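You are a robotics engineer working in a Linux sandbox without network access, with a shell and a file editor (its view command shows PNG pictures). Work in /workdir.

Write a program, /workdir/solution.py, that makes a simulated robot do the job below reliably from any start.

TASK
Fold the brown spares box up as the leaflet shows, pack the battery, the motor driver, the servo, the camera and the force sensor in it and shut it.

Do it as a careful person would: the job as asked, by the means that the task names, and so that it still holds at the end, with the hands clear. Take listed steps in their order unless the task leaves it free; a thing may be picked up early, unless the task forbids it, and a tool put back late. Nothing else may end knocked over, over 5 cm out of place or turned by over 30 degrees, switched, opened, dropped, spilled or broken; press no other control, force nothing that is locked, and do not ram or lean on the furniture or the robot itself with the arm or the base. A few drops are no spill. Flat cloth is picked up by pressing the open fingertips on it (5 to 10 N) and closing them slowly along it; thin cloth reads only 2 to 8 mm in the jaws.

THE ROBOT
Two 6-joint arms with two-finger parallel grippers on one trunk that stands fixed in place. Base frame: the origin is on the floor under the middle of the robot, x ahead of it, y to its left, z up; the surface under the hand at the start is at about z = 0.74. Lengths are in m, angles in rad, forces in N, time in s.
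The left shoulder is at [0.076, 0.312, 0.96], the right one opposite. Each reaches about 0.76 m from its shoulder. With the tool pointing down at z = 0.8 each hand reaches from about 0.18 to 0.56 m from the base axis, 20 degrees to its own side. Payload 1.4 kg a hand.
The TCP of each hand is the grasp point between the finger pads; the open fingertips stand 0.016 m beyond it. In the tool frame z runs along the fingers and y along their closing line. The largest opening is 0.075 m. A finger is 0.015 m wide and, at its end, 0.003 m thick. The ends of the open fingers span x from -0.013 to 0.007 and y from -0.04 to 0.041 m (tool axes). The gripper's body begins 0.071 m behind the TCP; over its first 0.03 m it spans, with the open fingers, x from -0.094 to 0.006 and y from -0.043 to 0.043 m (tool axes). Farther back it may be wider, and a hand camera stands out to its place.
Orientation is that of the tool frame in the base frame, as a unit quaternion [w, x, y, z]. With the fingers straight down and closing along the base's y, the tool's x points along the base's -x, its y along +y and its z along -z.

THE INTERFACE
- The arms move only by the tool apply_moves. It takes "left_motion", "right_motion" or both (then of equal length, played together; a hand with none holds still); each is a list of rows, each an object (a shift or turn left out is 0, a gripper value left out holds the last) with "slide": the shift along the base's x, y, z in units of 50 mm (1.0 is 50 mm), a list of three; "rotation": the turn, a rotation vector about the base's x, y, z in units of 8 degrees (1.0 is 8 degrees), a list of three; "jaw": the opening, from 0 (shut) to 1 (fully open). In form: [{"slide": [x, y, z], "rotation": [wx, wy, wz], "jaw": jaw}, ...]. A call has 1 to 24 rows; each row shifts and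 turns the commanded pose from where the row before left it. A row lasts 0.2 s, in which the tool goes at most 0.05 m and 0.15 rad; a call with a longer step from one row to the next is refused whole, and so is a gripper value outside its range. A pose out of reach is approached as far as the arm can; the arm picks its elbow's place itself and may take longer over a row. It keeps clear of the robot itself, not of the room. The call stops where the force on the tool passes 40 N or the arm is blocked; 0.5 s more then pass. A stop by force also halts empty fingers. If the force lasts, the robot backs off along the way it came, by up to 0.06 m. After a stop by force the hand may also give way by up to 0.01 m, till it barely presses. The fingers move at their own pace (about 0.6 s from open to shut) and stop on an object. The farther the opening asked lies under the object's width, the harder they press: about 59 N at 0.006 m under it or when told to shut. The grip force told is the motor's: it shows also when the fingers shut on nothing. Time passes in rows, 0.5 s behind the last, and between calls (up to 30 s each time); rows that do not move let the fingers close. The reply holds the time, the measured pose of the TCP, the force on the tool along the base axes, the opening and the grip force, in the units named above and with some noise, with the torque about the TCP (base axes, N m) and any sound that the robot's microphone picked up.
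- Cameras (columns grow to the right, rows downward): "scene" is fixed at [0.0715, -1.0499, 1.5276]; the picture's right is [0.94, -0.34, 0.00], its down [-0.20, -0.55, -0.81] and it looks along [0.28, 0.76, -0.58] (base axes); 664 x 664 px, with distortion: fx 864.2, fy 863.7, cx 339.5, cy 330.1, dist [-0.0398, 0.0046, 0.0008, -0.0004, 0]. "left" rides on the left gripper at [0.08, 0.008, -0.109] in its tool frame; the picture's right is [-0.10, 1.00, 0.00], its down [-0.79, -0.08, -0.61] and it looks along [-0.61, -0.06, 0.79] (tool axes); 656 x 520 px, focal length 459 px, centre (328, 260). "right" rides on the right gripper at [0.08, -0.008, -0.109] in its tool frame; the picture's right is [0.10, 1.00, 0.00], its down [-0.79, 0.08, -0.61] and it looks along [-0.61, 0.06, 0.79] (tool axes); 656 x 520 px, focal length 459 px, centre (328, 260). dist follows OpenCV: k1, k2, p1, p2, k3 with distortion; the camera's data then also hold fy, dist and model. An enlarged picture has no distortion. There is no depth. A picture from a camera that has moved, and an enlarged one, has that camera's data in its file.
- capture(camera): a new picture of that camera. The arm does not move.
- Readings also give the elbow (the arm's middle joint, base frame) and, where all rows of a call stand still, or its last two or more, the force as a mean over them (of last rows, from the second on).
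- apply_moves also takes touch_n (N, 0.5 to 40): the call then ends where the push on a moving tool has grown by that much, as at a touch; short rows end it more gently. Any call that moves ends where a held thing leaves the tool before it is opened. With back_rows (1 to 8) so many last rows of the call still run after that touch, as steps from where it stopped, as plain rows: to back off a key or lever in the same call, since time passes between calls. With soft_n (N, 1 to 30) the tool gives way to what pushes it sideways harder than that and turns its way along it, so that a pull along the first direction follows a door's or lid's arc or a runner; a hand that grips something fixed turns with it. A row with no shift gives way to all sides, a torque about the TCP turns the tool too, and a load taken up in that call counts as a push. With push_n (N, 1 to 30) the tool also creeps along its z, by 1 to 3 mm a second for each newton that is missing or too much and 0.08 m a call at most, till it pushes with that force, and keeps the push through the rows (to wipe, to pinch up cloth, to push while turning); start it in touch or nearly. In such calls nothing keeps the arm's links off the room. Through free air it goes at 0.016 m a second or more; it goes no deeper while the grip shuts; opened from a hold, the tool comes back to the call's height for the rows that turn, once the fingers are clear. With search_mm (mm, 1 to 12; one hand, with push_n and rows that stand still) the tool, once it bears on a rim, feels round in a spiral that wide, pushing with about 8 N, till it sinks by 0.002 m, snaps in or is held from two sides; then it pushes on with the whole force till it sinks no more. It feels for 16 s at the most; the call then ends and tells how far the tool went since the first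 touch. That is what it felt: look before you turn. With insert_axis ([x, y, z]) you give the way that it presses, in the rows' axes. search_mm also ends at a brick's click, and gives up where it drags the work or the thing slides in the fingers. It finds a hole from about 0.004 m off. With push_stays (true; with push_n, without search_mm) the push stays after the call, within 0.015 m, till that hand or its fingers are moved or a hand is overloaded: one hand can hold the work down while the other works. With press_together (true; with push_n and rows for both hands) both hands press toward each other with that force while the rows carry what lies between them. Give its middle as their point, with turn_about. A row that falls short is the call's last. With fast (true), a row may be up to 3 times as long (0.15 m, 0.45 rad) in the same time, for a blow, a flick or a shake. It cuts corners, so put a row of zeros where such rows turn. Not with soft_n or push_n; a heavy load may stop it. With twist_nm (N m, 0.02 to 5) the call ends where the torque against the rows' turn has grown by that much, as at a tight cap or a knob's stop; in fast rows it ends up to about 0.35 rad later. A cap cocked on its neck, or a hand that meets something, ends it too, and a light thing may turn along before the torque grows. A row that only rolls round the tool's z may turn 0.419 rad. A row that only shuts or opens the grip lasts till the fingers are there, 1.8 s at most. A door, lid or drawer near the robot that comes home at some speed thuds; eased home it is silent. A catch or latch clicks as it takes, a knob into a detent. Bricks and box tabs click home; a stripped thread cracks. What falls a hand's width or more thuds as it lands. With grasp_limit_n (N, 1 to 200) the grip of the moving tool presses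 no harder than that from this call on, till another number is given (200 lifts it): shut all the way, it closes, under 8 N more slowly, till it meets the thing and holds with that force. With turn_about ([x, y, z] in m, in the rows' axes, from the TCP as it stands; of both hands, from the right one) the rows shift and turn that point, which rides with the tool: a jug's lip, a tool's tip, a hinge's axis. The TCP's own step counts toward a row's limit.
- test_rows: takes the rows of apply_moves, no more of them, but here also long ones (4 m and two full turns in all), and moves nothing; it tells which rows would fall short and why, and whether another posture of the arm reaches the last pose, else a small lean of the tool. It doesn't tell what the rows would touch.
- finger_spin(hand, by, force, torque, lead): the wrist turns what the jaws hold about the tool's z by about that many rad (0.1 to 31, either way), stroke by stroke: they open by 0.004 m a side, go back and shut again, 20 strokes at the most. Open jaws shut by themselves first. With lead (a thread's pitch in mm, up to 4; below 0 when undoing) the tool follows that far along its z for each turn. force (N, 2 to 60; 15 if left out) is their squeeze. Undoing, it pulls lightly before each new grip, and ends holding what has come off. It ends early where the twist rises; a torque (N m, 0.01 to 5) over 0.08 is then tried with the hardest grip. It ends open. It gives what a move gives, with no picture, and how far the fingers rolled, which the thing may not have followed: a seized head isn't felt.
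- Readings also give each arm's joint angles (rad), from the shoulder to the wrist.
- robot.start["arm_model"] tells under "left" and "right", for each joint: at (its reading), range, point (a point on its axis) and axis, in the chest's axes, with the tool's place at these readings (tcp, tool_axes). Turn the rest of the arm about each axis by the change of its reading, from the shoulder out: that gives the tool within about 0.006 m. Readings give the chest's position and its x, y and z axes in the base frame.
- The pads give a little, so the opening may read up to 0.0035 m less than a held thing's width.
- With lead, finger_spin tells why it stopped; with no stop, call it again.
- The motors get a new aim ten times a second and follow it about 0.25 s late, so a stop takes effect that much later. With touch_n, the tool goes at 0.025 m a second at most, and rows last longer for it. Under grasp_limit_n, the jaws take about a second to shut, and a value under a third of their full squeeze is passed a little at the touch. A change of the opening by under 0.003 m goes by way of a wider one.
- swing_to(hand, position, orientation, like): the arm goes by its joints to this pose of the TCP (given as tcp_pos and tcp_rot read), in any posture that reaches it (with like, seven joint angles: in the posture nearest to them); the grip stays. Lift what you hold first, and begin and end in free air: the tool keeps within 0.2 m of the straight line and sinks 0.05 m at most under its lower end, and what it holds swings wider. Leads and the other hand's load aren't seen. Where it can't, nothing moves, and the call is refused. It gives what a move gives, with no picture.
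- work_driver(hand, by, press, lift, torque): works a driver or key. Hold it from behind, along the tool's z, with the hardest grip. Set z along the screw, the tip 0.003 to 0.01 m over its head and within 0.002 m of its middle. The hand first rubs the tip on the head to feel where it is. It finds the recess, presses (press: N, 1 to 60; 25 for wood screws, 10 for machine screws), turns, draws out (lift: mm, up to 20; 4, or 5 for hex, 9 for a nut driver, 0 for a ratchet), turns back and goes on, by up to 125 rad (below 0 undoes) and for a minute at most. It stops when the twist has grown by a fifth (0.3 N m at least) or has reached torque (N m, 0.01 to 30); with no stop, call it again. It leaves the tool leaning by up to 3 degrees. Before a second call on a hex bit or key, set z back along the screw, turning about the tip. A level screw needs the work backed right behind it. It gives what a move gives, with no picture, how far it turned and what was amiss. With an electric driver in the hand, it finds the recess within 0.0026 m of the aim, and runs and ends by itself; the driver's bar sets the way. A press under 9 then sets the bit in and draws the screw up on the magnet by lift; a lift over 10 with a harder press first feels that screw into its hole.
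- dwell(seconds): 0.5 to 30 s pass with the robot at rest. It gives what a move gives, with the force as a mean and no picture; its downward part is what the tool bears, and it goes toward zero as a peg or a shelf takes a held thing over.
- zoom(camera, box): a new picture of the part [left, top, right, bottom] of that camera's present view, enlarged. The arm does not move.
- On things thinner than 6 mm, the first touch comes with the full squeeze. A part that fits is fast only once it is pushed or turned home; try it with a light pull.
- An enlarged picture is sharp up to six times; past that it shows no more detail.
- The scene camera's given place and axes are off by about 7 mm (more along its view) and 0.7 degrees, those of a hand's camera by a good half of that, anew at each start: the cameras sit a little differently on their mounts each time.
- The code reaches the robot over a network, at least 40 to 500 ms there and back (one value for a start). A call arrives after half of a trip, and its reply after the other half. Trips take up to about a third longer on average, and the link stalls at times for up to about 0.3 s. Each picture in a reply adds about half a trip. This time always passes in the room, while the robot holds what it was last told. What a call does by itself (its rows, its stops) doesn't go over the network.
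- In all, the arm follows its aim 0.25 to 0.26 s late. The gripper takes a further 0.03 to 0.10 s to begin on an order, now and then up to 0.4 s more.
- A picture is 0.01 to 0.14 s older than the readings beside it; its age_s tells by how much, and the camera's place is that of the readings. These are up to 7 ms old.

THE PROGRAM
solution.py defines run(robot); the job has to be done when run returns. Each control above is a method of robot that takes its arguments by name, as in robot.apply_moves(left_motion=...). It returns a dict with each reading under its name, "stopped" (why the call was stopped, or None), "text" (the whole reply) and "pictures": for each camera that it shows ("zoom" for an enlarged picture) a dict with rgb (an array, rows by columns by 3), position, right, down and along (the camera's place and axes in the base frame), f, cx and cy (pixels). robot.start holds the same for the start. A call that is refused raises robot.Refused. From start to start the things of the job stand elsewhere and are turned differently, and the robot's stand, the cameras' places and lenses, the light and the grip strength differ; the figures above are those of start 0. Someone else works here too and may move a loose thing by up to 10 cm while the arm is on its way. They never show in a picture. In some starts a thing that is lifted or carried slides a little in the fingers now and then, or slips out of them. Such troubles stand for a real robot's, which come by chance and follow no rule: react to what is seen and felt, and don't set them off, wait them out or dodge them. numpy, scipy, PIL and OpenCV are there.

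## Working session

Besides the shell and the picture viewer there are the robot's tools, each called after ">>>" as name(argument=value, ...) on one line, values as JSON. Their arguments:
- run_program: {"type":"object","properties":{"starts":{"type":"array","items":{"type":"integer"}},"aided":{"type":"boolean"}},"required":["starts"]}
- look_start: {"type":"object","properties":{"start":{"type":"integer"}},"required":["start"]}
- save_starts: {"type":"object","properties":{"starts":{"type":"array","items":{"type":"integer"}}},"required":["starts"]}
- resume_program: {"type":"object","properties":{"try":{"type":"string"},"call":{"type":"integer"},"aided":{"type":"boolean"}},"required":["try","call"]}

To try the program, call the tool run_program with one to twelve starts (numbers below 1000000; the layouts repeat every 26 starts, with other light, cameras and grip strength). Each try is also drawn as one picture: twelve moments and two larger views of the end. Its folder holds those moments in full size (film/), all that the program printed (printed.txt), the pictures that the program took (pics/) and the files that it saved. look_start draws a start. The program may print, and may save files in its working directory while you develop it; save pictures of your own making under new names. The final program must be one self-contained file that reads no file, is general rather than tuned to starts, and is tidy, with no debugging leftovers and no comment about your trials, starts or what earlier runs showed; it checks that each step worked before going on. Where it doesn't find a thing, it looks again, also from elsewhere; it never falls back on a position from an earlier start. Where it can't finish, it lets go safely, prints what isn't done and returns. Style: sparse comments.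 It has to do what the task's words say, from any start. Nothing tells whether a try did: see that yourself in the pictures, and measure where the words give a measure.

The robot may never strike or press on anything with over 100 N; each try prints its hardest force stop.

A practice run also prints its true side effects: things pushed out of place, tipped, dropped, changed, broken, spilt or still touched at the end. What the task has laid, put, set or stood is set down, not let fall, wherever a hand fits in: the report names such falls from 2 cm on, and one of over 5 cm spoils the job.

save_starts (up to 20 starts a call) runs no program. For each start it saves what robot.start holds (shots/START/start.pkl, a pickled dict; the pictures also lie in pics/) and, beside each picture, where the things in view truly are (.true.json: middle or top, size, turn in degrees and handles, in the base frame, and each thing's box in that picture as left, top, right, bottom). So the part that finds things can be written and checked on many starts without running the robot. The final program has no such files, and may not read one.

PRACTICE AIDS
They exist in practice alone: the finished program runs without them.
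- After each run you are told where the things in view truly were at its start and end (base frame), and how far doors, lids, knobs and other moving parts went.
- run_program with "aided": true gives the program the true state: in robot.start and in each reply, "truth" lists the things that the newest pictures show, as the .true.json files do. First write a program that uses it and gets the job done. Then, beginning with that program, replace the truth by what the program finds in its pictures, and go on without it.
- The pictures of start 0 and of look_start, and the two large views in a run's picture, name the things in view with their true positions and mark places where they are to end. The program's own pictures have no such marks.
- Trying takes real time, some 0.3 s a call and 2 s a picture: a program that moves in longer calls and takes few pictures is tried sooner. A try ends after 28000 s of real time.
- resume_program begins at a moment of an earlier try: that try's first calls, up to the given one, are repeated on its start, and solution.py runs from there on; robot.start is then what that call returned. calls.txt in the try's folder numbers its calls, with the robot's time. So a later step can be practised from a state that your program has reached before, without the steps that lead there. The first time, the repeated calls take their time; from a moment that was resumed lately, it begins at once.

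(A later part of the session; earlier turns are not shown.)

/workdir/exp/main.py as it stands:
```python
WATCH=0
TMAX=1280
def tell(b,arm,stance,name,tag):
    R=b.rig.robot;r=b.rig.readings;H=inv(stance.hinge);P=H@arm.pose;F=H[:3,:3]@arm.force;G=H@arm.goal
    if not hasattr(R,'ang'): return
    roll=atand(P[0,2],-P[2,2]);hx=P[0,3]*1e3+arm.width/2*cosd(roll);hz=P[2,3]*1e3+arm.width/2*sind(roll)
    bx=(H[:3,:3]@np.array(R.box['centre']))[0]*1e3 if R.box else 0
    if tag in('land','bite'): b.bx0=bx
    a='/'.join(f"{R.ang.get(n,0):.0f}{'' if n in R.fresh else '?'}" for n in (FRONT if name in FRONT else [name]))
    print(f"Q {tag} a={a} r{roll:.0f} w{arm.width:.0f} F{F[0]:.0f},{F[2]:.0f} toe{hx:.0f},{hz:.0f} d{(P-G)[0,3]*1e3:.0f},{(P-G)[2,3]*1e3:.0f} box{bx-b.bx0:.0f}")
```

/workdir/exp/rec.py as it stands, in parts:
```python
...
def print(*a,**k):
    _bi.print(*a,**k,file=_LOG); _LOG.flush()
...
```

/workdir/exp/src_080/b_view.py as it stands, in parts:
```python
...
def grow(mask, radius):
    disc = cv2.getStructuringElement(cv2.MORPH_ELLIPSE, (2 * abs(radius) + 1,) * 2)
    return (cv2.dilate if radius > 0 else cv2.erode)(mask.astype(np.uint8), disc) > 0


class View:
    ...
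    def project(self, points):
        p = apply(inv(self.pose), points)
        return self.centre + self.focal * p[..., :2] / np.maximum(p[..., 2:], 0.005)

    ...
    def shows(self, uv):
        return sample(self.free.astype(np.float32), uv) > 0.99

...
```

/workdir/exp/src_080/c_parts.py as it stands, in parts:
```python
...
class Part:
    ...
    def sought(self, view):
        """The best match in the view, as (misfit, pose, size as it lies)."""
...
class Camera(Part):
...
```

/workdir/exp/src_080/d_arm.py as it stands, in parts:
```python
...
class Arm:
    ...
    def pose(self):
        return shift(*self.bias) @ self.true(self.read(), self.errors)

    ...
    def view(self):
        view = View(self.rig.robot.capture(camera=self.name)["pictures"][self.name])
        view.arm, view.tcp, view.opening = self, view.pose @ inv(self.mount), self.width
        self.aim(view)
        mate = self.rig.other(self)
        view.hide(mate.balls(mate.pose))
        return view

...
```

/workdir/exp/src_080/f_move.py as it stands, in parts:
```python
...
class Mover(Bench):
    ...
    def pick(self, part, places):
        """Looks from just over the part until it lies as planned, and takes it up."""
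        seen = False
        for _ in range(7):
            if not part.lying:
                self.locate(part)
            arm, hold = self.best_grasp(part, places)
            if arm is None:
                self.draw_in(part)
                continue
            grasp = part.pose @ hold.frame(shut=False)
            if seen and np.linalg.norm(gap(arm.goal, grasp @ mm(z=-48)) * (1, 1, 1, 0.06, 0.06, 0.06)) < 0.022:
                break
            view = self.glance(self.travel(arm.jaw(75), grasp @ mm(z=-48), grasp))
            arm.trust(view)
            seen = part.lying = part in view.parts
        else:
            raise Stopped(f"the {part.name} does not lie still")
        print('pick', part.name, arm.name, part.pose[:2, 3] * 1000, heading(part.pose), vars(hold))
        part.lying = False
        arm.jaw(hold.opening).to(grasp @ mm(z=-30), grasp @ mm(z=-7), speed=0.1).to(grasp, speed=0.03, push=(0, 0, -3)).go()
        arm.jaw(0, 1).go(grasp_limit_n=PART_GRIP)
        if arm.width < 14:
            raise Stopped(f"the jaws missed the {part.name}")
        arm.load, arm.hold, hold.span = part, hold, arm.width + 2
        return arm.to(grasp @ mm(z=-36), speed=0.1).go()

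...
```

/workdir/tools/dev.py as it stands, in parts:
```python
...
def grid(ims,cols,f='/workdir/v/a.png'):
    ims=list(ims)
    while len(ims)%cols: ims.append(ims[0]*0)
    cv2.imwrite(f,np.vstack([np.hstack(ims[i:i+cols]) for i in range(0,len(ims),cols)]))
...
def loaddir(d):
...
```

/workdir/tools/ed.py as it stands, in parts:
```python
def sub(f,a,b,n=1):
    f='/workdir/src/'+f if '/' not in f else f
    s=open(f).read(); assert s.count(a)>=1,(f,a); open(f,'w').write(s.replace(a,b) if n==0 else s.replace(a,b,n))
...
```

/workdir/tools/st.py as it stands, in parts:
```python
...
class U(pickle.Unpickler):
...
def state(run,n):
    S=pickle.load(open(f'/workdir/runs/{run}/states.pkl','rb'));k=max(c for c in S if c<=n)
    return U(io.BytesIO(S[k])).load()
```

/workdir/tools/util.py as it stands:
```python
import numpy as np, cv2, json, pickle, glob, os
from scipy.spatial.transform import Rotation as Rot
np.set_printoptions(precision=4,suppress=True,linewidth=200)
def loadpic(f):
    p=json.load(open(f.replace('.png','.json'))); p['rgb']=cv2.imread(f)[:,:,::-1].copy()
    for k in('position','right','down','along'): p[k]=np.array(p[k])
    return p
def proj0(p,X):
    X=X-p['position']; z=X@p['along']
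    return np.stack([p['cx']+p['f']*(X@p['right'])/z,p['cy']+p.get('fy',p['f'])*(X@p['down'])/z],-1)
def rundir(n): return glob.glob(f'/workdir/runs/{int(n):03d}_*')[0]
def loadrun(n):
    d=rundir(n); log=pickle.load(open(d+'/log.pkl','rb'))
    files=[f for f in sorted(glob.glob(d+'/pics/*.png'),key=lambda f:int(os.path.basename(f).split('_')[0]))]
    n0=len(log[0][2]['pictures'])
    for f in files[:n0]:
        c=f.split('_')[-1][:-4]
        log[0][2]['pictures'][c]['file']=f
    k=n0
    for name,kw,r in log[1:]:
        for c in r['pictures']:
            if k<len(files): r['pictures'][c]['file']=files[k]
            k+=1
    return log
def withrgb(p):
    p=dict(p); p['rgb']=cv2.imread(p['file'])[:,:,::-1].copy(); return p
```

View /workdir/v/a.png

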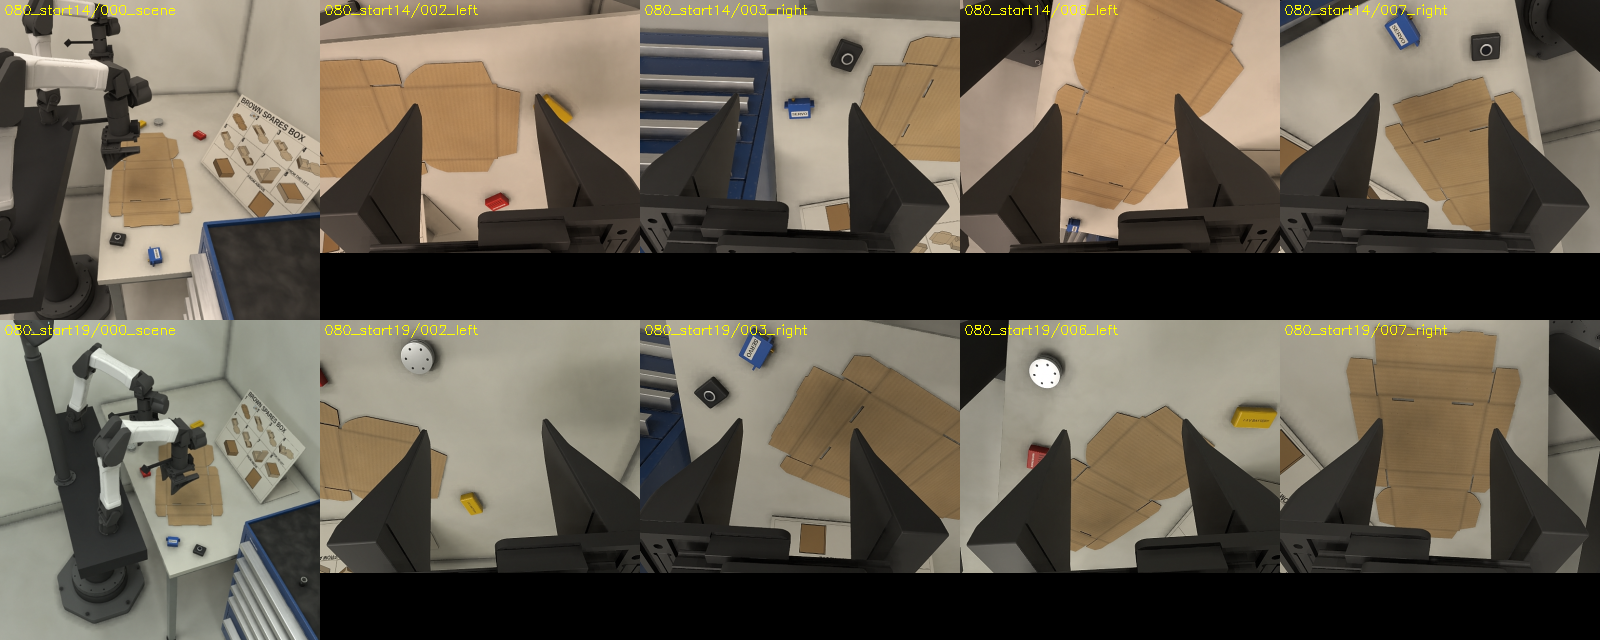

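```bash
cd /workdir && ls tools | tr '\n' ' '; sed -n 44,84p src/c_parts.py; sed -n 115,124p src/c_parts.py; sed -n 61,80p src/b_view.py; ./py - <<'E'
from dev import *
ims=[]
for d,ns in (('runs/080_start13',(36,38)),('runs/080_start20',(47,49))):
    L=loaddir(d)
    for n in ns: ims.append(cv2.resize(cv2.imread(list(L[n][2]['pictures'].values())[0]['file']),None,fx=.55,fy=.55))
grid(ims,4)
E
```

```text
bends.py cal0.py dev.py dry.py dry2.py ears.py ed.py fits.py flat.py lay.py mkset.py mont.py near.py pries.py pry2.py q1.py series.py show.sh st.py t_press.py top.py touch.py tp.py tz.py util.py vt.py wings.py     def fit(self, view, border, size):
        """Misfit (mm) and pose for a patch's border. Where the patch is cut off, the part may reach farther."""
        farthest = border[np.argmax(border @ COMPASS.T, axis=0)]
        extent, clear = dot(farthest, COMPASS) + 1.5, view.shows(farthest + 3 * COMPASS)
        place = view.on_plane(farthest.mean(0), TABLE + size[2] / 2000) - (0, 0, size[2] / 2000)
        turned = np.array([apply(rz(yaw), self.shape(size)) for yaw in self.yaws])
        for grounded in (10, self.grounded):
            miss = extent - (view.project(turned + place) @ COMPASS.T).max(1)
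            slope = COMPASS @ (view.project(place + 0.001 * np.eye(3)[:2]) - view.project(place)).T
            sight = view.pose[:3, 3] - place
            effect = np.c_[slope, (extent - COMPASS @ view.project(place)) / sight[2] / 1000, np.ones(len(slope))]
            change = miss[:, clear] @ np.linalg.pinv(np.r_[effect[clear], [(0, 0, grounded, 0), (0, 0, 0, 3)]])[:, :-2].T
            rest = miss - change @ effect.T
            misfit = np.sqrt(np.mean(np.where(clear, rest, np.maximum(rest, 0)) ** 2, axis=1) + change[:, 2:] ** 2 @ (0.02, 0.12))
            best = np.argmin(misfit)
            place = place + change[best, :3] @ [(1, 0, 0), (0, 1, 0), sight / sight[2]] / 1000
        place[2] = max(place[2], TABLE - 0.003)
        return misfit[best] / np.linalg.norm(slope, axis=1).max() + 3 * (1 - clear.mean()), shift(*place) @ rz(self.yaws[best])

    def sought(self, view):
        """The best match in the view, as (misfit, pose, size as it lies)."""
        matches = [(np.inf, None, None)]
        for mask in self.masks(view):
            for contour in cv2.findContours(grow(grow(mask & view.free, 1), -1).astype(np.uint8), cv2.RETR_LIST, cv2.CHAIN_APPROX_SIMPLE)[0]:
                hull = cv2.convexHull(contour)
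                border = hull[:, 0] + 0.5
                if -cv2.contourArea(contour, oriented=True) < max(250, 0.7 * cv2.contourArea(hull)):
                    continue
                ground = view.on_plane(border, TABLE + 0.01)
                x, y, _ = ground.mean(0)
                if not (0.025 < np.ptp(ground, axis=0).max() < 0.12 and 0.15 < x < 0.85 and abs(y) < 0.7):
                    continue
                patch = grow(cv2.fillConvexPoly(np.zeros(mask.shape, np.uint8), hull, 1), -3)
                for odd, size in enumerate(self.sizes()):
                    misfit, pose = self.fit(view, border, size)
                    moved = 1 if self.pose is None else np.linalg.norm(gap(self.pose, pose)[:2])
                    plain = not (patch.any() and self.marked(view, patch, pose))
                    matches.append((misfit + 0.6 * odd + plain * min(0.2 + 6 * moved, 3), pose, size))
        return min(matches, key=lambda match: match[0])


class Camera(Part):
    flat, slot = (42, 36, 13.5), (50, -27, 90)

    def masks(self, view):
        return [(view.level < limit) & (np.abs(view.tint) < 0.4) for limit in (58, 80)]

    def marked(self, view, patch, pose):
        return 0.02 < np.mean(view.level[patch] > 2 * np.median(view.level[patch])) < 0.25


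    def hide_hand(self, tip, opening):
        for side in (1, -1):
            finger = (FINGER + (0, opening / 2, 0)) * (1, side, 1) / 1000
            self.free &= ~grow(self.outline(apply(tip, finger)), 5)
        body = np.array(list(itertools.product((-95, 12), (-90, 90), (-80, -120)))) / 1000
        self.free &= ~self.outline(apply(tip, body))

    def hide(self, balls):
        covered = np.zeros(self.free.shape, np.uint8)
        for ball, depth in zip(balls, apply(inv(self.pose), balls[:, :3])[:, 2]):
            pixel = self.project(ball[:3])
            if depth > 0.03 and np.abs(pixel).max() < 3000:
                cv2.circle(covered, tuple(map(int, pixel)), int(self.focal[0] * (1.2 * ball[3] + 0.003) / depth), 1, -1)
        self.free &= covered == 0

    def fingertip(self, guess):
        """Pixel of the fingertip near the guess, or None where its ground is not plain and light."""
        left, top = int(guess[0]) - 45, int(guess[1]) - 45
        red = cv2.resize(self.rgb[top:top + 100, left:left + 90, 0], None, fx=4, fy=4, interpolation=cv2.INTER_CUBIC)
        dark, light = np.percentile(red[-40:], 10), np.percentile(red[:160], 30)
```

View /workdir/v/a.png

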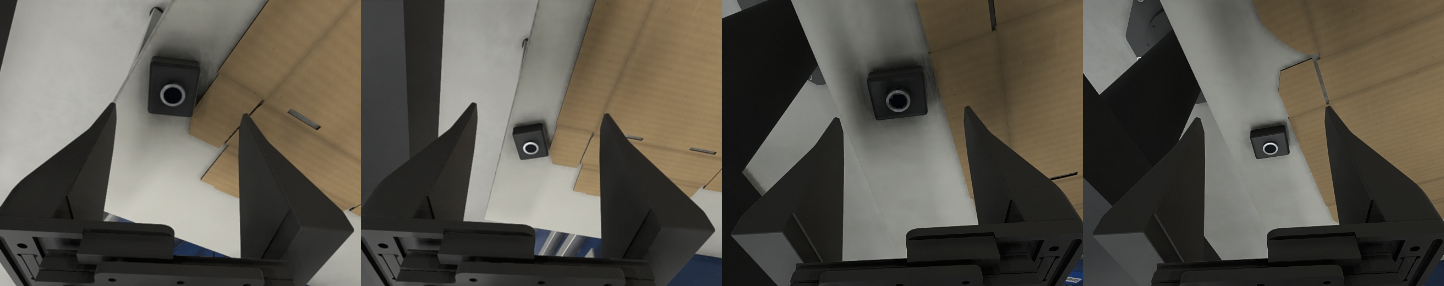

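```bash
cd /workdir && cat > tools/replay.py <<'E'
from dev import *
class Replay:
    class Refused(Exception): pass
    def __init__(s,d):
        s.L=loaddir(d);s.i=0;s.start=s.get(0)
    def get(s,i):
        r=dict(s.L[i][2]);r['pictures']={c:withrgb(p) for c,p in r['pictures'].items()};return r
    def __getattr__(s,name):
        def f(**kw):
            if s.L[s.i+1][0]!=name:
                if name=='apply_moves': return s.get(max(j for j in range(s.i+1) if s.L[j][0]==name))
                while s.L[s.i+1][0]!=name: s.i+=1
            s.i+=1;return s.get(s.i)
        return f
def viewat(run,n):
    from st import state
    b=state(run,n);R=Replay('runs/'+run);R.i=n-1;b.rig.robot=R
    return b,getattr(b,R.L[n][1]['camera']).view()
E
./py - <<'E'
from replay import *
for run,ns in (('080_start13',(36,38,40)),('080_start20',(47,49,51))):
    for n in ns:
        b,v=viewat(run,n);p=b.parts[3];o=[]
        for lim in (32,38,44,50,58,68,80):
            Camera.masks=lambda s,view:[grow(grow((view.level<lim)&(np.abs(view.tint)<.4),-K),K)]
            r=[]
            for K in (0,3): r.append(p.sought(v)[0])
            o.append(f'{lim}:{r[0]:.1f}/{r[1]:.1f}')
        print(run,n,*o)
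E
```

```text
080_start13 36 32:inf/5.6 38:1.7/1.2 44:1.9/1.5 50:2.2/1.6 58:2.3/1.9 68:3.8/2.1 80:3.8/2.1
080_start13 38 32:5.9/6.1 38:inf/6.0 44:inf/5.9 50:inf/5.8 58:inf/3.2 68:1.0/1.0 80:1.2/1.2
080_start13 40 32:inf/5.1 38:1.9/1.6 44:2.0/1.5 50:2.4/1.6 58:2.3/2.0 68:inf/2.2 80:inf/2.0
080_start20 47 32:0.4/0.6 38:0.6/0.7 44:1.7/0.9 50:2.3/2.2 58:2.9/2.6 68:4.1/3.7 80:7.8/7.7
080_start20 49 32:5.2/5.5 38:inf/5.5 44:inf/5.3 50:inf/5.2 58:inf/5.0 68:0.8/0.8 80:0.9/0.9
080_start20 51 32:0.4/inf 38:0.5/0.6 44:0.7/0.7 50:0.9/0.9 58:2.2/2.1 68:3.0/2.7 80:4.8/4.0
```

```bash
cd /workdir && ./py - <<'E'
import sys;sys.path.insert(0,'tools')
from ed import *
sub('c_parts.py',"[(view.level < limit) & (np.abs(view.tint) < 0.4) for limit in (58, 80)]","[grow(grow((view.level < limit) & (np.abs(view.tint) < 0.4), -2), 2) for limit in (30, 38, 47, 58, 70, 84)]")
sub('f_move.py',"for _ in range(7):\n            if not part.lying","for attempt in range(7):\n            if not part.lying")
sub('f_move.py',"            seen = part.lying = part in view.parts\n","""            # The hand's shadow can spoil the close view of a part that has just been seen from farther off.
            seen = part.lying = part in view.parts or attempt > 2
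""")
E
cat > /tmp/t2.py <<'E'
from replay import *
import st,io
old=lambda s,view:[(view.level < limit) & (np.abs(view.tint) < 0.4) for limit in (58, 80)]
new=Camera.masks
for run in sys.argv[1:]:
    R=Replay('runs/'+run);S=pickle.load(open(f'runs/{run}/states.pkl','rb'));T={};cnt=np.zeros((2,2),int);bad=[];due=0
    for n,(name,kw,r) in enumerate(R.L):
        for t in r.get('truth',[]):
            if 'centre' in t: T[t['name']]=np.array(t['centre'])
        if name=='capture' and kw['camera']!='scene' and n>1:
            b=st.U(io.BytesIO(S[max(c for c in S if c<=n)])).load();R.i=n-1;b.rig.robot=R;v=getattr(b,kw['camera']).view();p=b.parts[3]
            if p in (b.left.load,b.right.load): continue
            due+=bool(v.shows(v.project(T['camera'])[None])[0])
            for k,m in enumerate((old,new)):
                Camera.masks=m;mf,pose,_=p.sought(v)
                if mf<1.9:
                    e=np.linalg.norm(pose[:2,3]-T['camera'][:2])>.045;cnt[k,int(e)]+=1
                    if e: bad.append((k,n,round(mf,1),pose[:2,3].round(2).tolist()))
    print(run,due,cnt.tolist(),bad[:5],flush=True)
E
(./py /tmp/t2.py 080_start15 080_start16 080_start17 080_start18 080_start21 080_start13 079_start33 > /tmp/o1 2>&1 &); ./py /tmp/t2.py 080_start22 080_start23 080_start24 080_start20 079_start28 079_start31 079_start37 2>&1; sleep 8; cat /tmp/o1
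```

```text
080_start22 11 [[7, 0], [7, 0]] []
080_start23 15 [[7, 0], [7, 0]] []
080_start24 11 [[8, 0], [9, 0]] []
080_start20 71 [[36, 0], [71, 0]] []
079_start28 4 [[3, 0], [3, 0]] []
079_start31 6 [[5, 0], [5, 0]] []
079_start37 8 [[7, 0], [7, 0]] []
080_start15 11 [[5, 0], [5, 0]] []
080_start16 9 [[4, 1], [4, 0]] [(0, 5, np.float64(1.9), [0.14, 0.11])]
080_start17 13 [[7, 0], [7, 0]] []
080_start18 19 [[9, 0], [10, 0]] []
080_start21 13 [[7, 0], [7, 0]] []
080_start13 72 [[36, 0], [72, 0]] []
079_start33 25 [[12, 0], [15, 0]] []
```

```bash
cd /workdir && wc -l src/* && cat src/c_box.py
```

```text
   121 src/a_geom.py
   107 src/b_view.py
   357 src/c_box.py
   159 src/c_parts.py
   269 src/d_arm.py
   280 src/e_bench.py
   172 src/f_move.py
   524 src/g_fold.py
   196 src/h_job.py
  2185 total
# The blank, in mm from the middle of its base, y toward the lid.

class Panel:
    def __init__(self, name, parent, hinge, facing, outline):
        self.name, self.parent = name, parent
        self.hinge = mm(*hinge) @ rz(facing)
        self.outline = np.array(outline, float)
        if cv2.contourArea(self.outline.astype(np.float32), oriented=True) < 0:
            self.outline = self.outline[::-1]
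        self.width = ((self.outline - hinge) @ self.hinge[:2, 0]).max()


def symmetric(*half):
    return list(half) + [(-x, y) for x, y in half[::-1]]


def cut_blank():
    panels = [
        Panel("base", None, (0, 0), 0, symmetric((91.5, -86.5), (91.5, 86.5))),
        Panel("front wall", "base", (0, -86.5), -90, symmetric((93, -134.5), (93, -92), (91.5, -86.5))),
        Panel("wall top", "front wall", (0, -134.5), -90, symmetric((89, -141.4), (89, -134.5))),
        Panel("inner wall", "wall top", (0, -141.4), -90,
              symmetric((33, -187.5), (35, -190.5), (67, -190.5), (68.5, -187.5), (86.3, -187.5), (89, -141.4))),
        Panel("back wall", "base", (0, 86.5), 90, symmetric((91.5, 86.5), (91.5, 134.5))),
        Panel("lid", "back wall", (0, 134.5), 90, symmetric((87.3, 134.5), (87.3, 297.7))),
        Panel("flap", "lid", (0, 297.7), 90, symmetric((82, 297.7), (70.5, 337.5))),
    ]
    for side, s in (("right", 1), ("left", -1)):
        for name, parent, (x, y), facing, outline in (
            ("side", "base", (91.5, 0), 90 - 90 * s, [(91.5, -83.3), (139.5, -83.3), (139.5, 83.3), (91.5, 83.3)]),
            ("front ear", f"{side} side", (116, -83.3), -90,
             [(95, -83.3), (95, -143.3), (128, -143.3), (137.6, -123.7), (137.6, -83.3)]),
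            ("back ear", f"{side} side", (116, 83.3), 90,
             [(95, 83.3), (137.6, 83.3), (137.6, 119), (128, 138.5), (95, 138.5)]),
            ("wing", "lid", (87.3, 230), 90 - 90 * s,
             [(87.3, 141), (95, 142.3), (102, 147.5), (110, 157), (118, 168), (127, 185), (127, 275.5), (87.3, 291)]),
        ):
            panels.append(Panel(f"{side} {name}", parent, (s * x, y), facing, np.array(outline) * (s, 1)))
    return {panel.name: panel for panel in panels}


PANELS = cut_blank()
PANELS["inner wall"].width -= 3
NAMES = list(PANELS)
SLOTS = [np.array([(x, -82.6), (x, -77.6), (x + 37, -77.6), (x + 37, -82.6)]) for x in (-69, 32)]
SHEET_CORNER, SHEET_SCALE = np.array([-150, -200]), 4


def draw_sheet():
    sheet = np.full((550 * SHEET_SCALE, 300 * SHEET_SCALE), 255, np.uint8)
    for number, outline in [*enumerate(panel.outline for panel in PANELS.values()), *((255, slot) for slot in SLOTS)]:
        corners = np.round(((outline - SHEET_CORNER) * SHEET_SCALE - 0.5) * 8).astype(np.int32)
        cv2.fillPoly(sheet, [corners], number, shift=3)
    return sheet


SHEET = draw_sheet()


def panel_at(flat):
    cell = np.clip((flat[..., :2] * 1000 - SHEET_CORNER) * SHEET_SCALE, 0, np.array(SHEET.shape[::-1]) - 1).astype(int)
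    return SHEET[cell[..., 1], cell[..., 0]]


def trace_rims():
    rows = []
    for number, outline in [*enumerate(panel.outline for panel in PANELS.values()), *((0, slot) for slot in SLOTS)]:
        for a, b in zip(outline, np.roll(outline, -1, axis=0)):
            count = int(np.linalg.norm(b - a) / 4.5)
            dx, dy = unit(b - a)
            rows += [(number, *(a + (b - a) * (i + 0.5) / count) / 1000, 0, dy, -dx, 0) for i in range(count)]
    rows = np.array(rows)
    return rows[:, 0].astype(int), rows[:, 1:4], rows[:, 4:]


def chain(name):
    return chain(PANELS[name].parent) + [name] if PANELS[name].parent else []


RIM_PANEL, RIM, RIM_OUT = trace_rims()
RIM_NEXT = panel_at(RIM + 0.0008 * RIM_OUT)
RIM_CUT = RIM_NEXT == 255
FRONT = ("front wall", "wall top", "inner wall")
FRONT_EARS = ("left front ear", "right front ear")
RIM_COVERED = (np.isin(RIM_PANEL, [NAMES.index(name) for name in ("base", "inner wall", *FRONT_EARS)]) & RIM_CUT)
OUTLINE, ON_CARD, SCORED, FAINT = range(4)
CARRIES = np.array([[hinge in chain(name) for hinge in NAMES] for name in NAMES])
GRID = np.array([(x, y, 0) for x in range(-135, 136, 10) for y in range(-185, 336, 10)]) / 1000
GRID = GRID[panel_at(GRID) < 255]


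class Box:
    """Pose and crease angles of the blank, kept up to date by fitting its edges to pictures."""

    locked = False

    def __init__(self, pose):
        self.pose = pose
        self.angle = dict.fromkeys(NAMES, 0.0)
        self.doubt = dict.fromkeys(NAMES, 0.1)
        self.unseen = set()

    def expect(self, name, angle, doubt):
        self.angle[name], self.doubt[name] = angle, doubt
        (self.unseen.add if doubt > 2.5 else self.unseen.discard)(name)

    def expect_all(self, names, angles, doubts):
        for expectation in zip(names, angles, doubts):
            self.expect(*expectation)

    def lock(self):
        self.locked = True
        for name in (*FRONT, *FRONT_EARS, "left side", "right side"):
            self.expect(name, {"wall top": 79, "inner wall": 100}.get(name, 90), 0.1)

    def middle(self, name):
        return apply(self.frame(name), np.r_[PANELS[name].outline.mean(0) / 1000, 0])

    def frames(self, changed=()):
        angle = {**self.angle, **dict(changed)}
        frames = {None: self.pose @ shift(z=CARD / 2)}
        for name, panel in PANELS.items():
            frames[name] = frames[panel.parent] @ panel.hinge @ ry(-angle[name]) @ inv(panel.hinge)
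        return np.array([frames[name] for name in NAMES])

    def frame(self, name, changed=()):
        return self.frames(changed)[NAMES.index(name)]

    def hinge(self, name):
        """Frame on a crease: x toward the unfolded panel, z to the side that it folds to."""
        return self.frame(PANELS[name].parent) @ PANELS[name].hinge

    def cloud(self, changed=(), without=()):
        flat, owner = np.r_[GRID, RIM[::2]], np.r_[panel_at(GRID), RIM_PANEL[::2]]
        T = self.frames(changed)[owner]
        points = np.einsum("nij,nj->ni", T[:, :3, :3], flat) + T[:, :3, 3]
        return points[~np.isin(owner, [NAMES.index(name) for name in without])]

    def edges(self, view, changed=(), among=None):
        """Edge points that the view should show: panel, point, pixel, normal, width in pixels, kind."""
        frames, eye = self.frames(changed), view.pose[:3, 3]
        index = np.arange(len(RIM)) if among is None else np.flatnonzero(among[RIM_PANEL])
        owner, T, cut = RIM_PANEL[index], frames[RIM_PANEL[index]], RIM_CUT[index]
        middle = np.einsum("nij,nj->ni", T[:, :3, :3], RIM[index]) + T[:, :3, 3]
        out, face = np.einsum("nij,nj->ni", T[:, :3, :3], RIM_OUT[index]), T[:, :3, 2]
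        sight = unit(eye - middle)
        along, facing = np.cross(face, out), dot(face, sight)
        across = unit(np.cross(along, sight))
        across *= np.sign(dot(across, out))[:, None]
        other = np.where(cut, owner, RIM_NEXT[index])
        next_face = frames[other, :3, 2]
        scored = (other > owner) & (facing > 0.3) & (dot(next_face, sight) > 0.1)
        corner = (face + next_face) / np.maximum(1 + dot(face, next_face), 0.5)[:, None]
        lift = CARD / 2 * np.where((cut | scored)[:, None], corner * np.sign(facing)[:, None], across)
        point = middle + lift
        uv = view.project(point)
        normal = unit((view.project(point + 0.001 * along) - uv)[:, ::-1] * (1, -1))
        normal *= np.sign(dot(normal, view.project(point + 0.001 * across) - uv))[:, None]
        far = np.where(cut[:, None], middle - lift, point + 0.004 * out * scored[:, None])
        band = np.maximum(dot(view.project(far) - uv, normal), 0)
        beyond = middle + across * (np.abs(dot(lift, across)) + 0.001)[:, None]
        hidden, backed = np.zeros((2, len(index)), bool)
        for number, panel in enumerate(frames):
            source, targets = apply(inv(panel), eye), apply(inv(panel), [point, beyond])
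            reach = source[2] / (source[2] - targets[..., 2:] + 1e-12)
            hit = (panel_at(source + reach * (targets - source)) == number) & (owner != number) & (reach[..., 0] > 0)
            hidden |= hit[0] & (reach[0, :, 0] < 1)
            backed |= hit[1]
        kind = np.select([scored, ~backed, band > 1], [SCORED, OUTLINE, ON_CARD], FAINT)
        keep = ~hidden & (cut | (kind != FAINT)) & ((np.abs(facing) > 0.04) | (band > 3))
        keep &= ~(scored & np.isin(other, [NAMES.index("wall top"), NAMES.index("inner wall")]))
        keep &= ~(RIM_COVERED[index] & self.locked)
        if among is not None:
            keep &= scored | among[other]
        keep &= view.shows(uv) & view.shows(uv + normal * (band[:, None] + 3))
        return [values[keep] for values in (np.minimum(owner, other), point, uv, normal, band, kind)]

    @staticmethod
    def contrast(view, uv, normal, band, kind, reach):
        """How much each place along each normal looks like a scored line, or like an edge with its fluted cut face."""
        steps = np.arange(-reach, reach + 1)[None, :, None, None]
        beside = np.linspace(-7.5, 7.5, 6)[None, None, :, None] * (normal[:, ::-1] * (1, -1))[:, None, None]

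        def read(image, *offsets):
            places = (uv[:, None, None] + (steps + np.reshape(offset, (-1, 1, 1, 1))) * normal[:, None, None] for offset in offsets)
            return np.array([sample(image, place + beside) for place in places])

        inside, face, end, outside = read(view.warmth, -1.5, 1.5, band - 1.5, band + 1.5).mean(3)
        drop = 0.6 * (inside - face) + np.where(kind == ON_CARD, -0.5, 0.4)[:, None] * (end - outside)
        lines = read(view.level, -3, 0.3 * band, 0.7 * band, band + 3)
        flutes = np.tensordot((-0.5, 0.5, 0.5, -0.5), lines.std(3) / (lines.mean(3) + 20), 1)
        wide = np.clip(band[:, None] / 3 - 1, 0, 1)
        edge = np.minimum(drop / (np.maximum(inside, 0) + 15) + wide * flutes, 1.03 - wide + 3 * flutes)
        shades = lines.mean(3)
        step = np.abs(shades[0] - shades[3]) - 0.5 * np.abs(shades[0] + shades[3] - shades[1] - shades[2])
        edge = np.maximum(edge, np.minimum(1.5 * step / (shades[0] + 20), 0.25) * ((kind != OUTLINE) & (band < 3))[:, None])
        left, middle, right = read(view.level, -band, 0, band).mean(3)
        valley = np.minimum((left + right) / 2 - middle, 2 * (np.minimum(left, right) - middle)) / (middle + 1)
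        shown = view.shows(uv[:, None] + steps[..., 0] * normal[:, None])
        return shown * np.where((kind == SCORED)[:, None], 2.8 * valley * (inside > 14) * (valley < 0.2), edge)

    def sure(self):
        return CARRIES @ np.array([self.doubt[name] > 2.5 for name in NAMES]) == 0

    def place_roughly(self, views):
        """Shifts and turns the box to where the views show the most card."""
        cloud, steps = apply(inv(self.pose), self.cloud()[::4]), np.arange(-0.18, 0.185, 0.012)
        moves, best = np.array([(x, y, 0) for x in steps for y in steps]), (0, self.pose)
        votes = [blur(view.free * np.where(view.brown, 1, -1.0 * (view.level > 90)), 3) for view in views]
        for yaw in range(-40, 41, 4):
            points = apply(self.pose @ rz(yaw), cloud) + moves[:, None]
            score = sum(sample(vote, view.project(points)).mean(1) for vote, view in zip(votes, views))
            score -= 0.3 * np.linalg.norm(moves, axis=1) + abs(yaw) / 1000
            if score.max() > best[0]:
                best = (score.max(), shift(*moves[score.argmax()]) @ self.pose @ rz(yaw))
        self.pose = best[1]

    def search_pose(self, view, spread, swing):
        opened = {name: min(angle, 60) for name, angle in self.angle.items() if self.doubt[name] > 2.5}
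        _, point, _, normal, _, kind = self.edges(view, opened, self.sure())
        if len(kind) < 10:
            return
        card = blur(view.brown & view.free, 4) / (blur(view.free, 4) + 1e-3)
        slope = -10 * np.dstack(np.gradient(card)[::-1]) * view.free[..., None]
        dark = cv2.morphologyEx(blur(np.log(view.level), 2.5), cv2.MORPH_BLACKHAT, np.ones((21, 21), np.uint8))
        features = np.dstack([slope, np.clip(dark / 0.06 - 0.4, 0, 0.8) * (card > 0.6) * view.free]).astype(np.float32)
        due = np.c_[normal * (kind == OUTLINE)[:, None], np.choose(kind, (0.5, 1, 1, 0.5))]
        steps = np.arange(-int(spread / 0.003), int(spread / 0.003) + 1) * 0.003
        moves = np.array([(x, y, 0) for x in steps for y in steps])
        best, few = (0, self.pose), slice(None, None, 1 + len(kind) // 150)
        for yaw in np.arange(-int(swing / 1.5), int(swing / 1.5) + 1) * 1.5:
            turned = apply(self.pose @ rz(yaw) @ inv(self.pose), point[few])
            score = dot(sample(features, view.project(turned + moves[:, None])), due[few]).sum(1)
            score *= 1 - 0.1 * dot(moves, moves) / spread ** 2 - 0.1 * (yaw / swing) ** 2
            if score.max() > best[0]:
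                best = (score.max(), shift(*moves[score.argmax()]) @ self.pose @ rz(yaw))
        self.pose = best[1]

    def search_angle(self, view, name, taken):
        """Tries all angles of a doubtful crease on the edges not taken yet and returns whether one stands out."""
        expected, number = self.angle[name], NAMES.index(name)
        tried = np.arange(-40 if "ear" in name else -6, {"inner wall": 80, "back wall": 96, "lid": 100}.get(name, 135), 2.0)
        if name == "wall top" or self.doubt[name] < 5 or name not in self.unseen:
            tried = expected + np.arange(-3, 3.1, 0.25) * self.doubt[name]
        scores = -0.3 * np.log1p(((tried - expected) / self.doubt[name]) ** 2 / 2)
        for i, angle in enumerate(tried):
            owner, _, uv, normal, band, kind = self.edges(view, {name: angle}, CARRIES[:, number])
            if len(owner):
                seen = np.clip(self.contrast(view, uv, normal, band, kind, 3).max(1), 0, 0.3) - 0.13
                seen = np.where(sample(taken, uv) > 0.5, np.minimum(seen, 0.03), seen)
                scores[i] += np.where((owner == number) & (kind != FAINT), seen, np.maximum(seen, 0))[kind != SCORED].sum()
        self.angle[name] = tried[np.argmax(scores)]
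        return scores.max() > scores[np.abs(tried - self.angle[name]) > 15].max(initial=-9) + 0.6

    def fit(self, view, spread=0.02, swing=6, camera=(0.002, 0.4), reaches=(12, 8, 5, 4, 3, 3)):
        """Fits box and camera to the view. Returns, for each panel, how many edge points were due and found."""
        if spread > 0.004:
            self.search_pose(view, spread, swing)
        doubts = np.array([self.doubt[name] for name in NAMES])
        sigma = np.r_[[camera[0]] * 3, np.radians([camera[1]] * 3), spread, spread, np.radians(np.r_[swing, doubts])]
        moved, view.ambiguous = np.zeros(len(sigma)), []
        if doubts.max() > 2.5:
            self.refine(view, sigma, moved, reaches[:3], self.sure())
            taken = np.zeros(view.free.shape, np.float32)
            for _, _, uv, normal, _, kind in zip(*self.edges(view, among=self.sure())):
                ends = [tuple(map(int, uv + side * normal[::-1] * (1, -1))) for side in (-7, 7)]
                cv2.line(taken, *ends, int(kind == OUTLINE), 7)
            view.ambiguous = [name for name in NAMES if self.doubt[name] > 2.5 and not self.search_angle(view, name, taken)]
        due, found, view.covariance = self.refine(view, sigma, moved, reaches)
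        for name, doubt in zip(NAMES, np.degrees(np.sqrt(np.diag(view.covariance)[9:]))):
            self.doubt[name] = min(self.doubt[name], max(doubt, 1.0))
        return due, found

    def mismatch(self, view):
        """How much card the view shows outside the box's outline, and bare bench inside it."""
        shape, bare = np.zeros(view.free.shape, bool), (np.abs(view.tint) < 0.12) & (view.level > 100)
        for panel, T in zip(PANELS.values(), self.frames()):
            for z in (-CARD / 2, CARD / 2):
                shape |= view.outline(apply(T, np.insert(panel.outline / 1000, 2, z, axis=1)), hull=False)
        _, patches = cv2.connectedComponents(grow(view.brown, -2).astype(np.uint8))
        return grow(view.free & np.where(shape, bare, (patches > 0) & np.isin(patches, patches[shape])), -3).sum() / 4000

    def track(self, view, spread, swing, least):
        """Fits to the view, searching more widely if need be. Returns whether the fit is to be believed."""
        before, tries, suspects = (self.pose, view.pose, dict(self.angle), dict(self.doubt)), [], []
        for reach, turning, doubting in ((spread, swing, False), (max(spread, 0.05), max(swing, 12), False), (0.03, 8, True)):
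            self.pose, view.pose, self.angle = before[0], before[1], dict(before[2])
            self.doubt = {name: 10 if doubting and name in suspects else doubt for name, doubt in before[3].items()}
            due, found = self.fit(view, reach, turning)
            score = found.sum() / (due.sum() + 5) - min(self.mismatch(view), 0.25)
            seen = found @ CARRIES >= np.maximum(6, 0.5 * due @ CARRIES)
            tries.append((score - 0.01 * len(tries), seen, view.ambiguous, self.pose, view.pose, self.angle, self.doubt))
            amiss = ((found < 0.5 * due - 5) | (score < 0.7)) & [before[3][name] > 0.5 for name in NAMES]
            suspects += itertools.compress(NAMES, amiss)
            if score > 0.85 and not amiss.any():
                break
        score, seen, ambiguous, *state = max(tries, key=lambda entry: entry[0])
        view.score = score, len(tries)
        self.pose, view.pose, self.angle, self.doubt = state if score > least else before
        for name, shown in zip(NAMES, seen & (score > least)):
            if not shown:
                self.angle[name] = before[2][name]
            if shown and self.doubt[name] < 5 and not set(chain(name)[-1 - ("ear" in name):]) & set(ambiguous):
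                self.unseen.discard(name)
            else:
                self.doubt[name] = before[3][name]
        return score > least

    def refine(self, view, sigma, moved, reaches, among=None):
        due, found, weight = np.zeros(len(NAMES)), np.zeros(len(NAMES)), np.diag(sigma ** -2.0)
        for reach in reaches:
            owner, point, uv, normal, band, kind = self.edges(view, among=among)
            if len(owner) < 8:
                break
            contrast = self.contrast(view, uv, normal, band, kind, reach + 1)
            steps = np.arange(-reach, reach + 1)
            peak = np.argmax(contrast[:, 1:-1] * (1 - 0.4 * (steps / reach) ** 2), axis=1)
            before, top, after = (contrast[np.arange(len(peak)), peak + i] for i in range(3))
            miss = steps[peak] + np.clip((after - before) / (2 * np.maximum(2 * top - before - after, 1e-3)), -1, 1)
            trust = np.where(kind >= SCORED, 0.25, 0.5) * np.clip(top / 0.15 - 0.7, 0, 1) / (1 + (miss / (0.45 * reach)) ** 2) ** 2
            pull = np.stack([dot(view.project(point + 1e-4 * axis) - uv, normal) for axis in np.eye(3)], axis=1) / 1e-4
            hinges = self.frames() @ np.array([panel.hinge for panel in PANELS.values()])
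            folds = -dot(np.cross(point[:, None] - hinges[:, :3, 3], pull[:, None]), hinges[:, :3, 1]) * CARRIES[owner]
            J = np.c_[-pull, -np.cross(point - view.pose[:3, 3], pull),
                      pull[:, :2], np.cross(point - self.pose[:3, 3], pull)[:, 2], folds]
            weight = J.T @ (trust[:, None] * J) + np.diag(sigma ** -2.0)
            step = np.linalg.solve(weight, J.T @ (trust * miss) - moved / sigma ** 2)
            moved += step
            view.pose = nudged(view.pose, step[:6])
            self.pose = shift(*step[6:8]) @ self.pose @ rz(np.degrees(step[8]))
            for name, change in zip(NAMES, np.degrees(step[9:])):
                self.angle[name] += change
            met = (top > 0.13) & (np.abs(miss) < 2 + (kind == SCORED))
            due, found = (np.bincount(owner[counted], minlength=len(NAMES)) for counted in (met | (kind != FAINT), met))
        return due, found, np.linalg.inv(weight)


def find_blank(views):
    """Rough pose of the flat blank from the brown in the views, and how well it fits."""
    cell, half = 0.005, 75
    ground = np.stack(np.meshgrid(np.arange(-0.2, 1.15, cell), np.arange(-0.8, 0.8, cell), [TABLE + CARD]), axis=-1)[:, :, 0]
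    votes = np.zeros(ground.shape[:2], np.float32)
    for view in views:
        bare = ~view.brown & (view.level > 90)
        votes += sample((view.free * (view.brown - 0.6 * bare)).astype(np.float32), view.project(ground))
    votes = np.clip(votes, -0.8, 1)
    steps = np.arange(-half, half + 1) * cell
    patch = np.stack(np.meshgrid(steps, steps, [0]), axis=-1)[:, :, 0]
    best = (-1, None)
    for yaw in range(-180, 180, 3):
        shape = (panel_at(apply(rz(-yaw), patch)) < 255).astype(np.float32)
        _, score, _, (column, row) = cv2.minMaxLoc(cv2.matchTemplate(votes, shape / shape.sum(), cv2.TM_CCORR))
        if score > best[0]:
            best = (score, on_table(*ground[row + half, column + half, :2], yaw))
    return best
```

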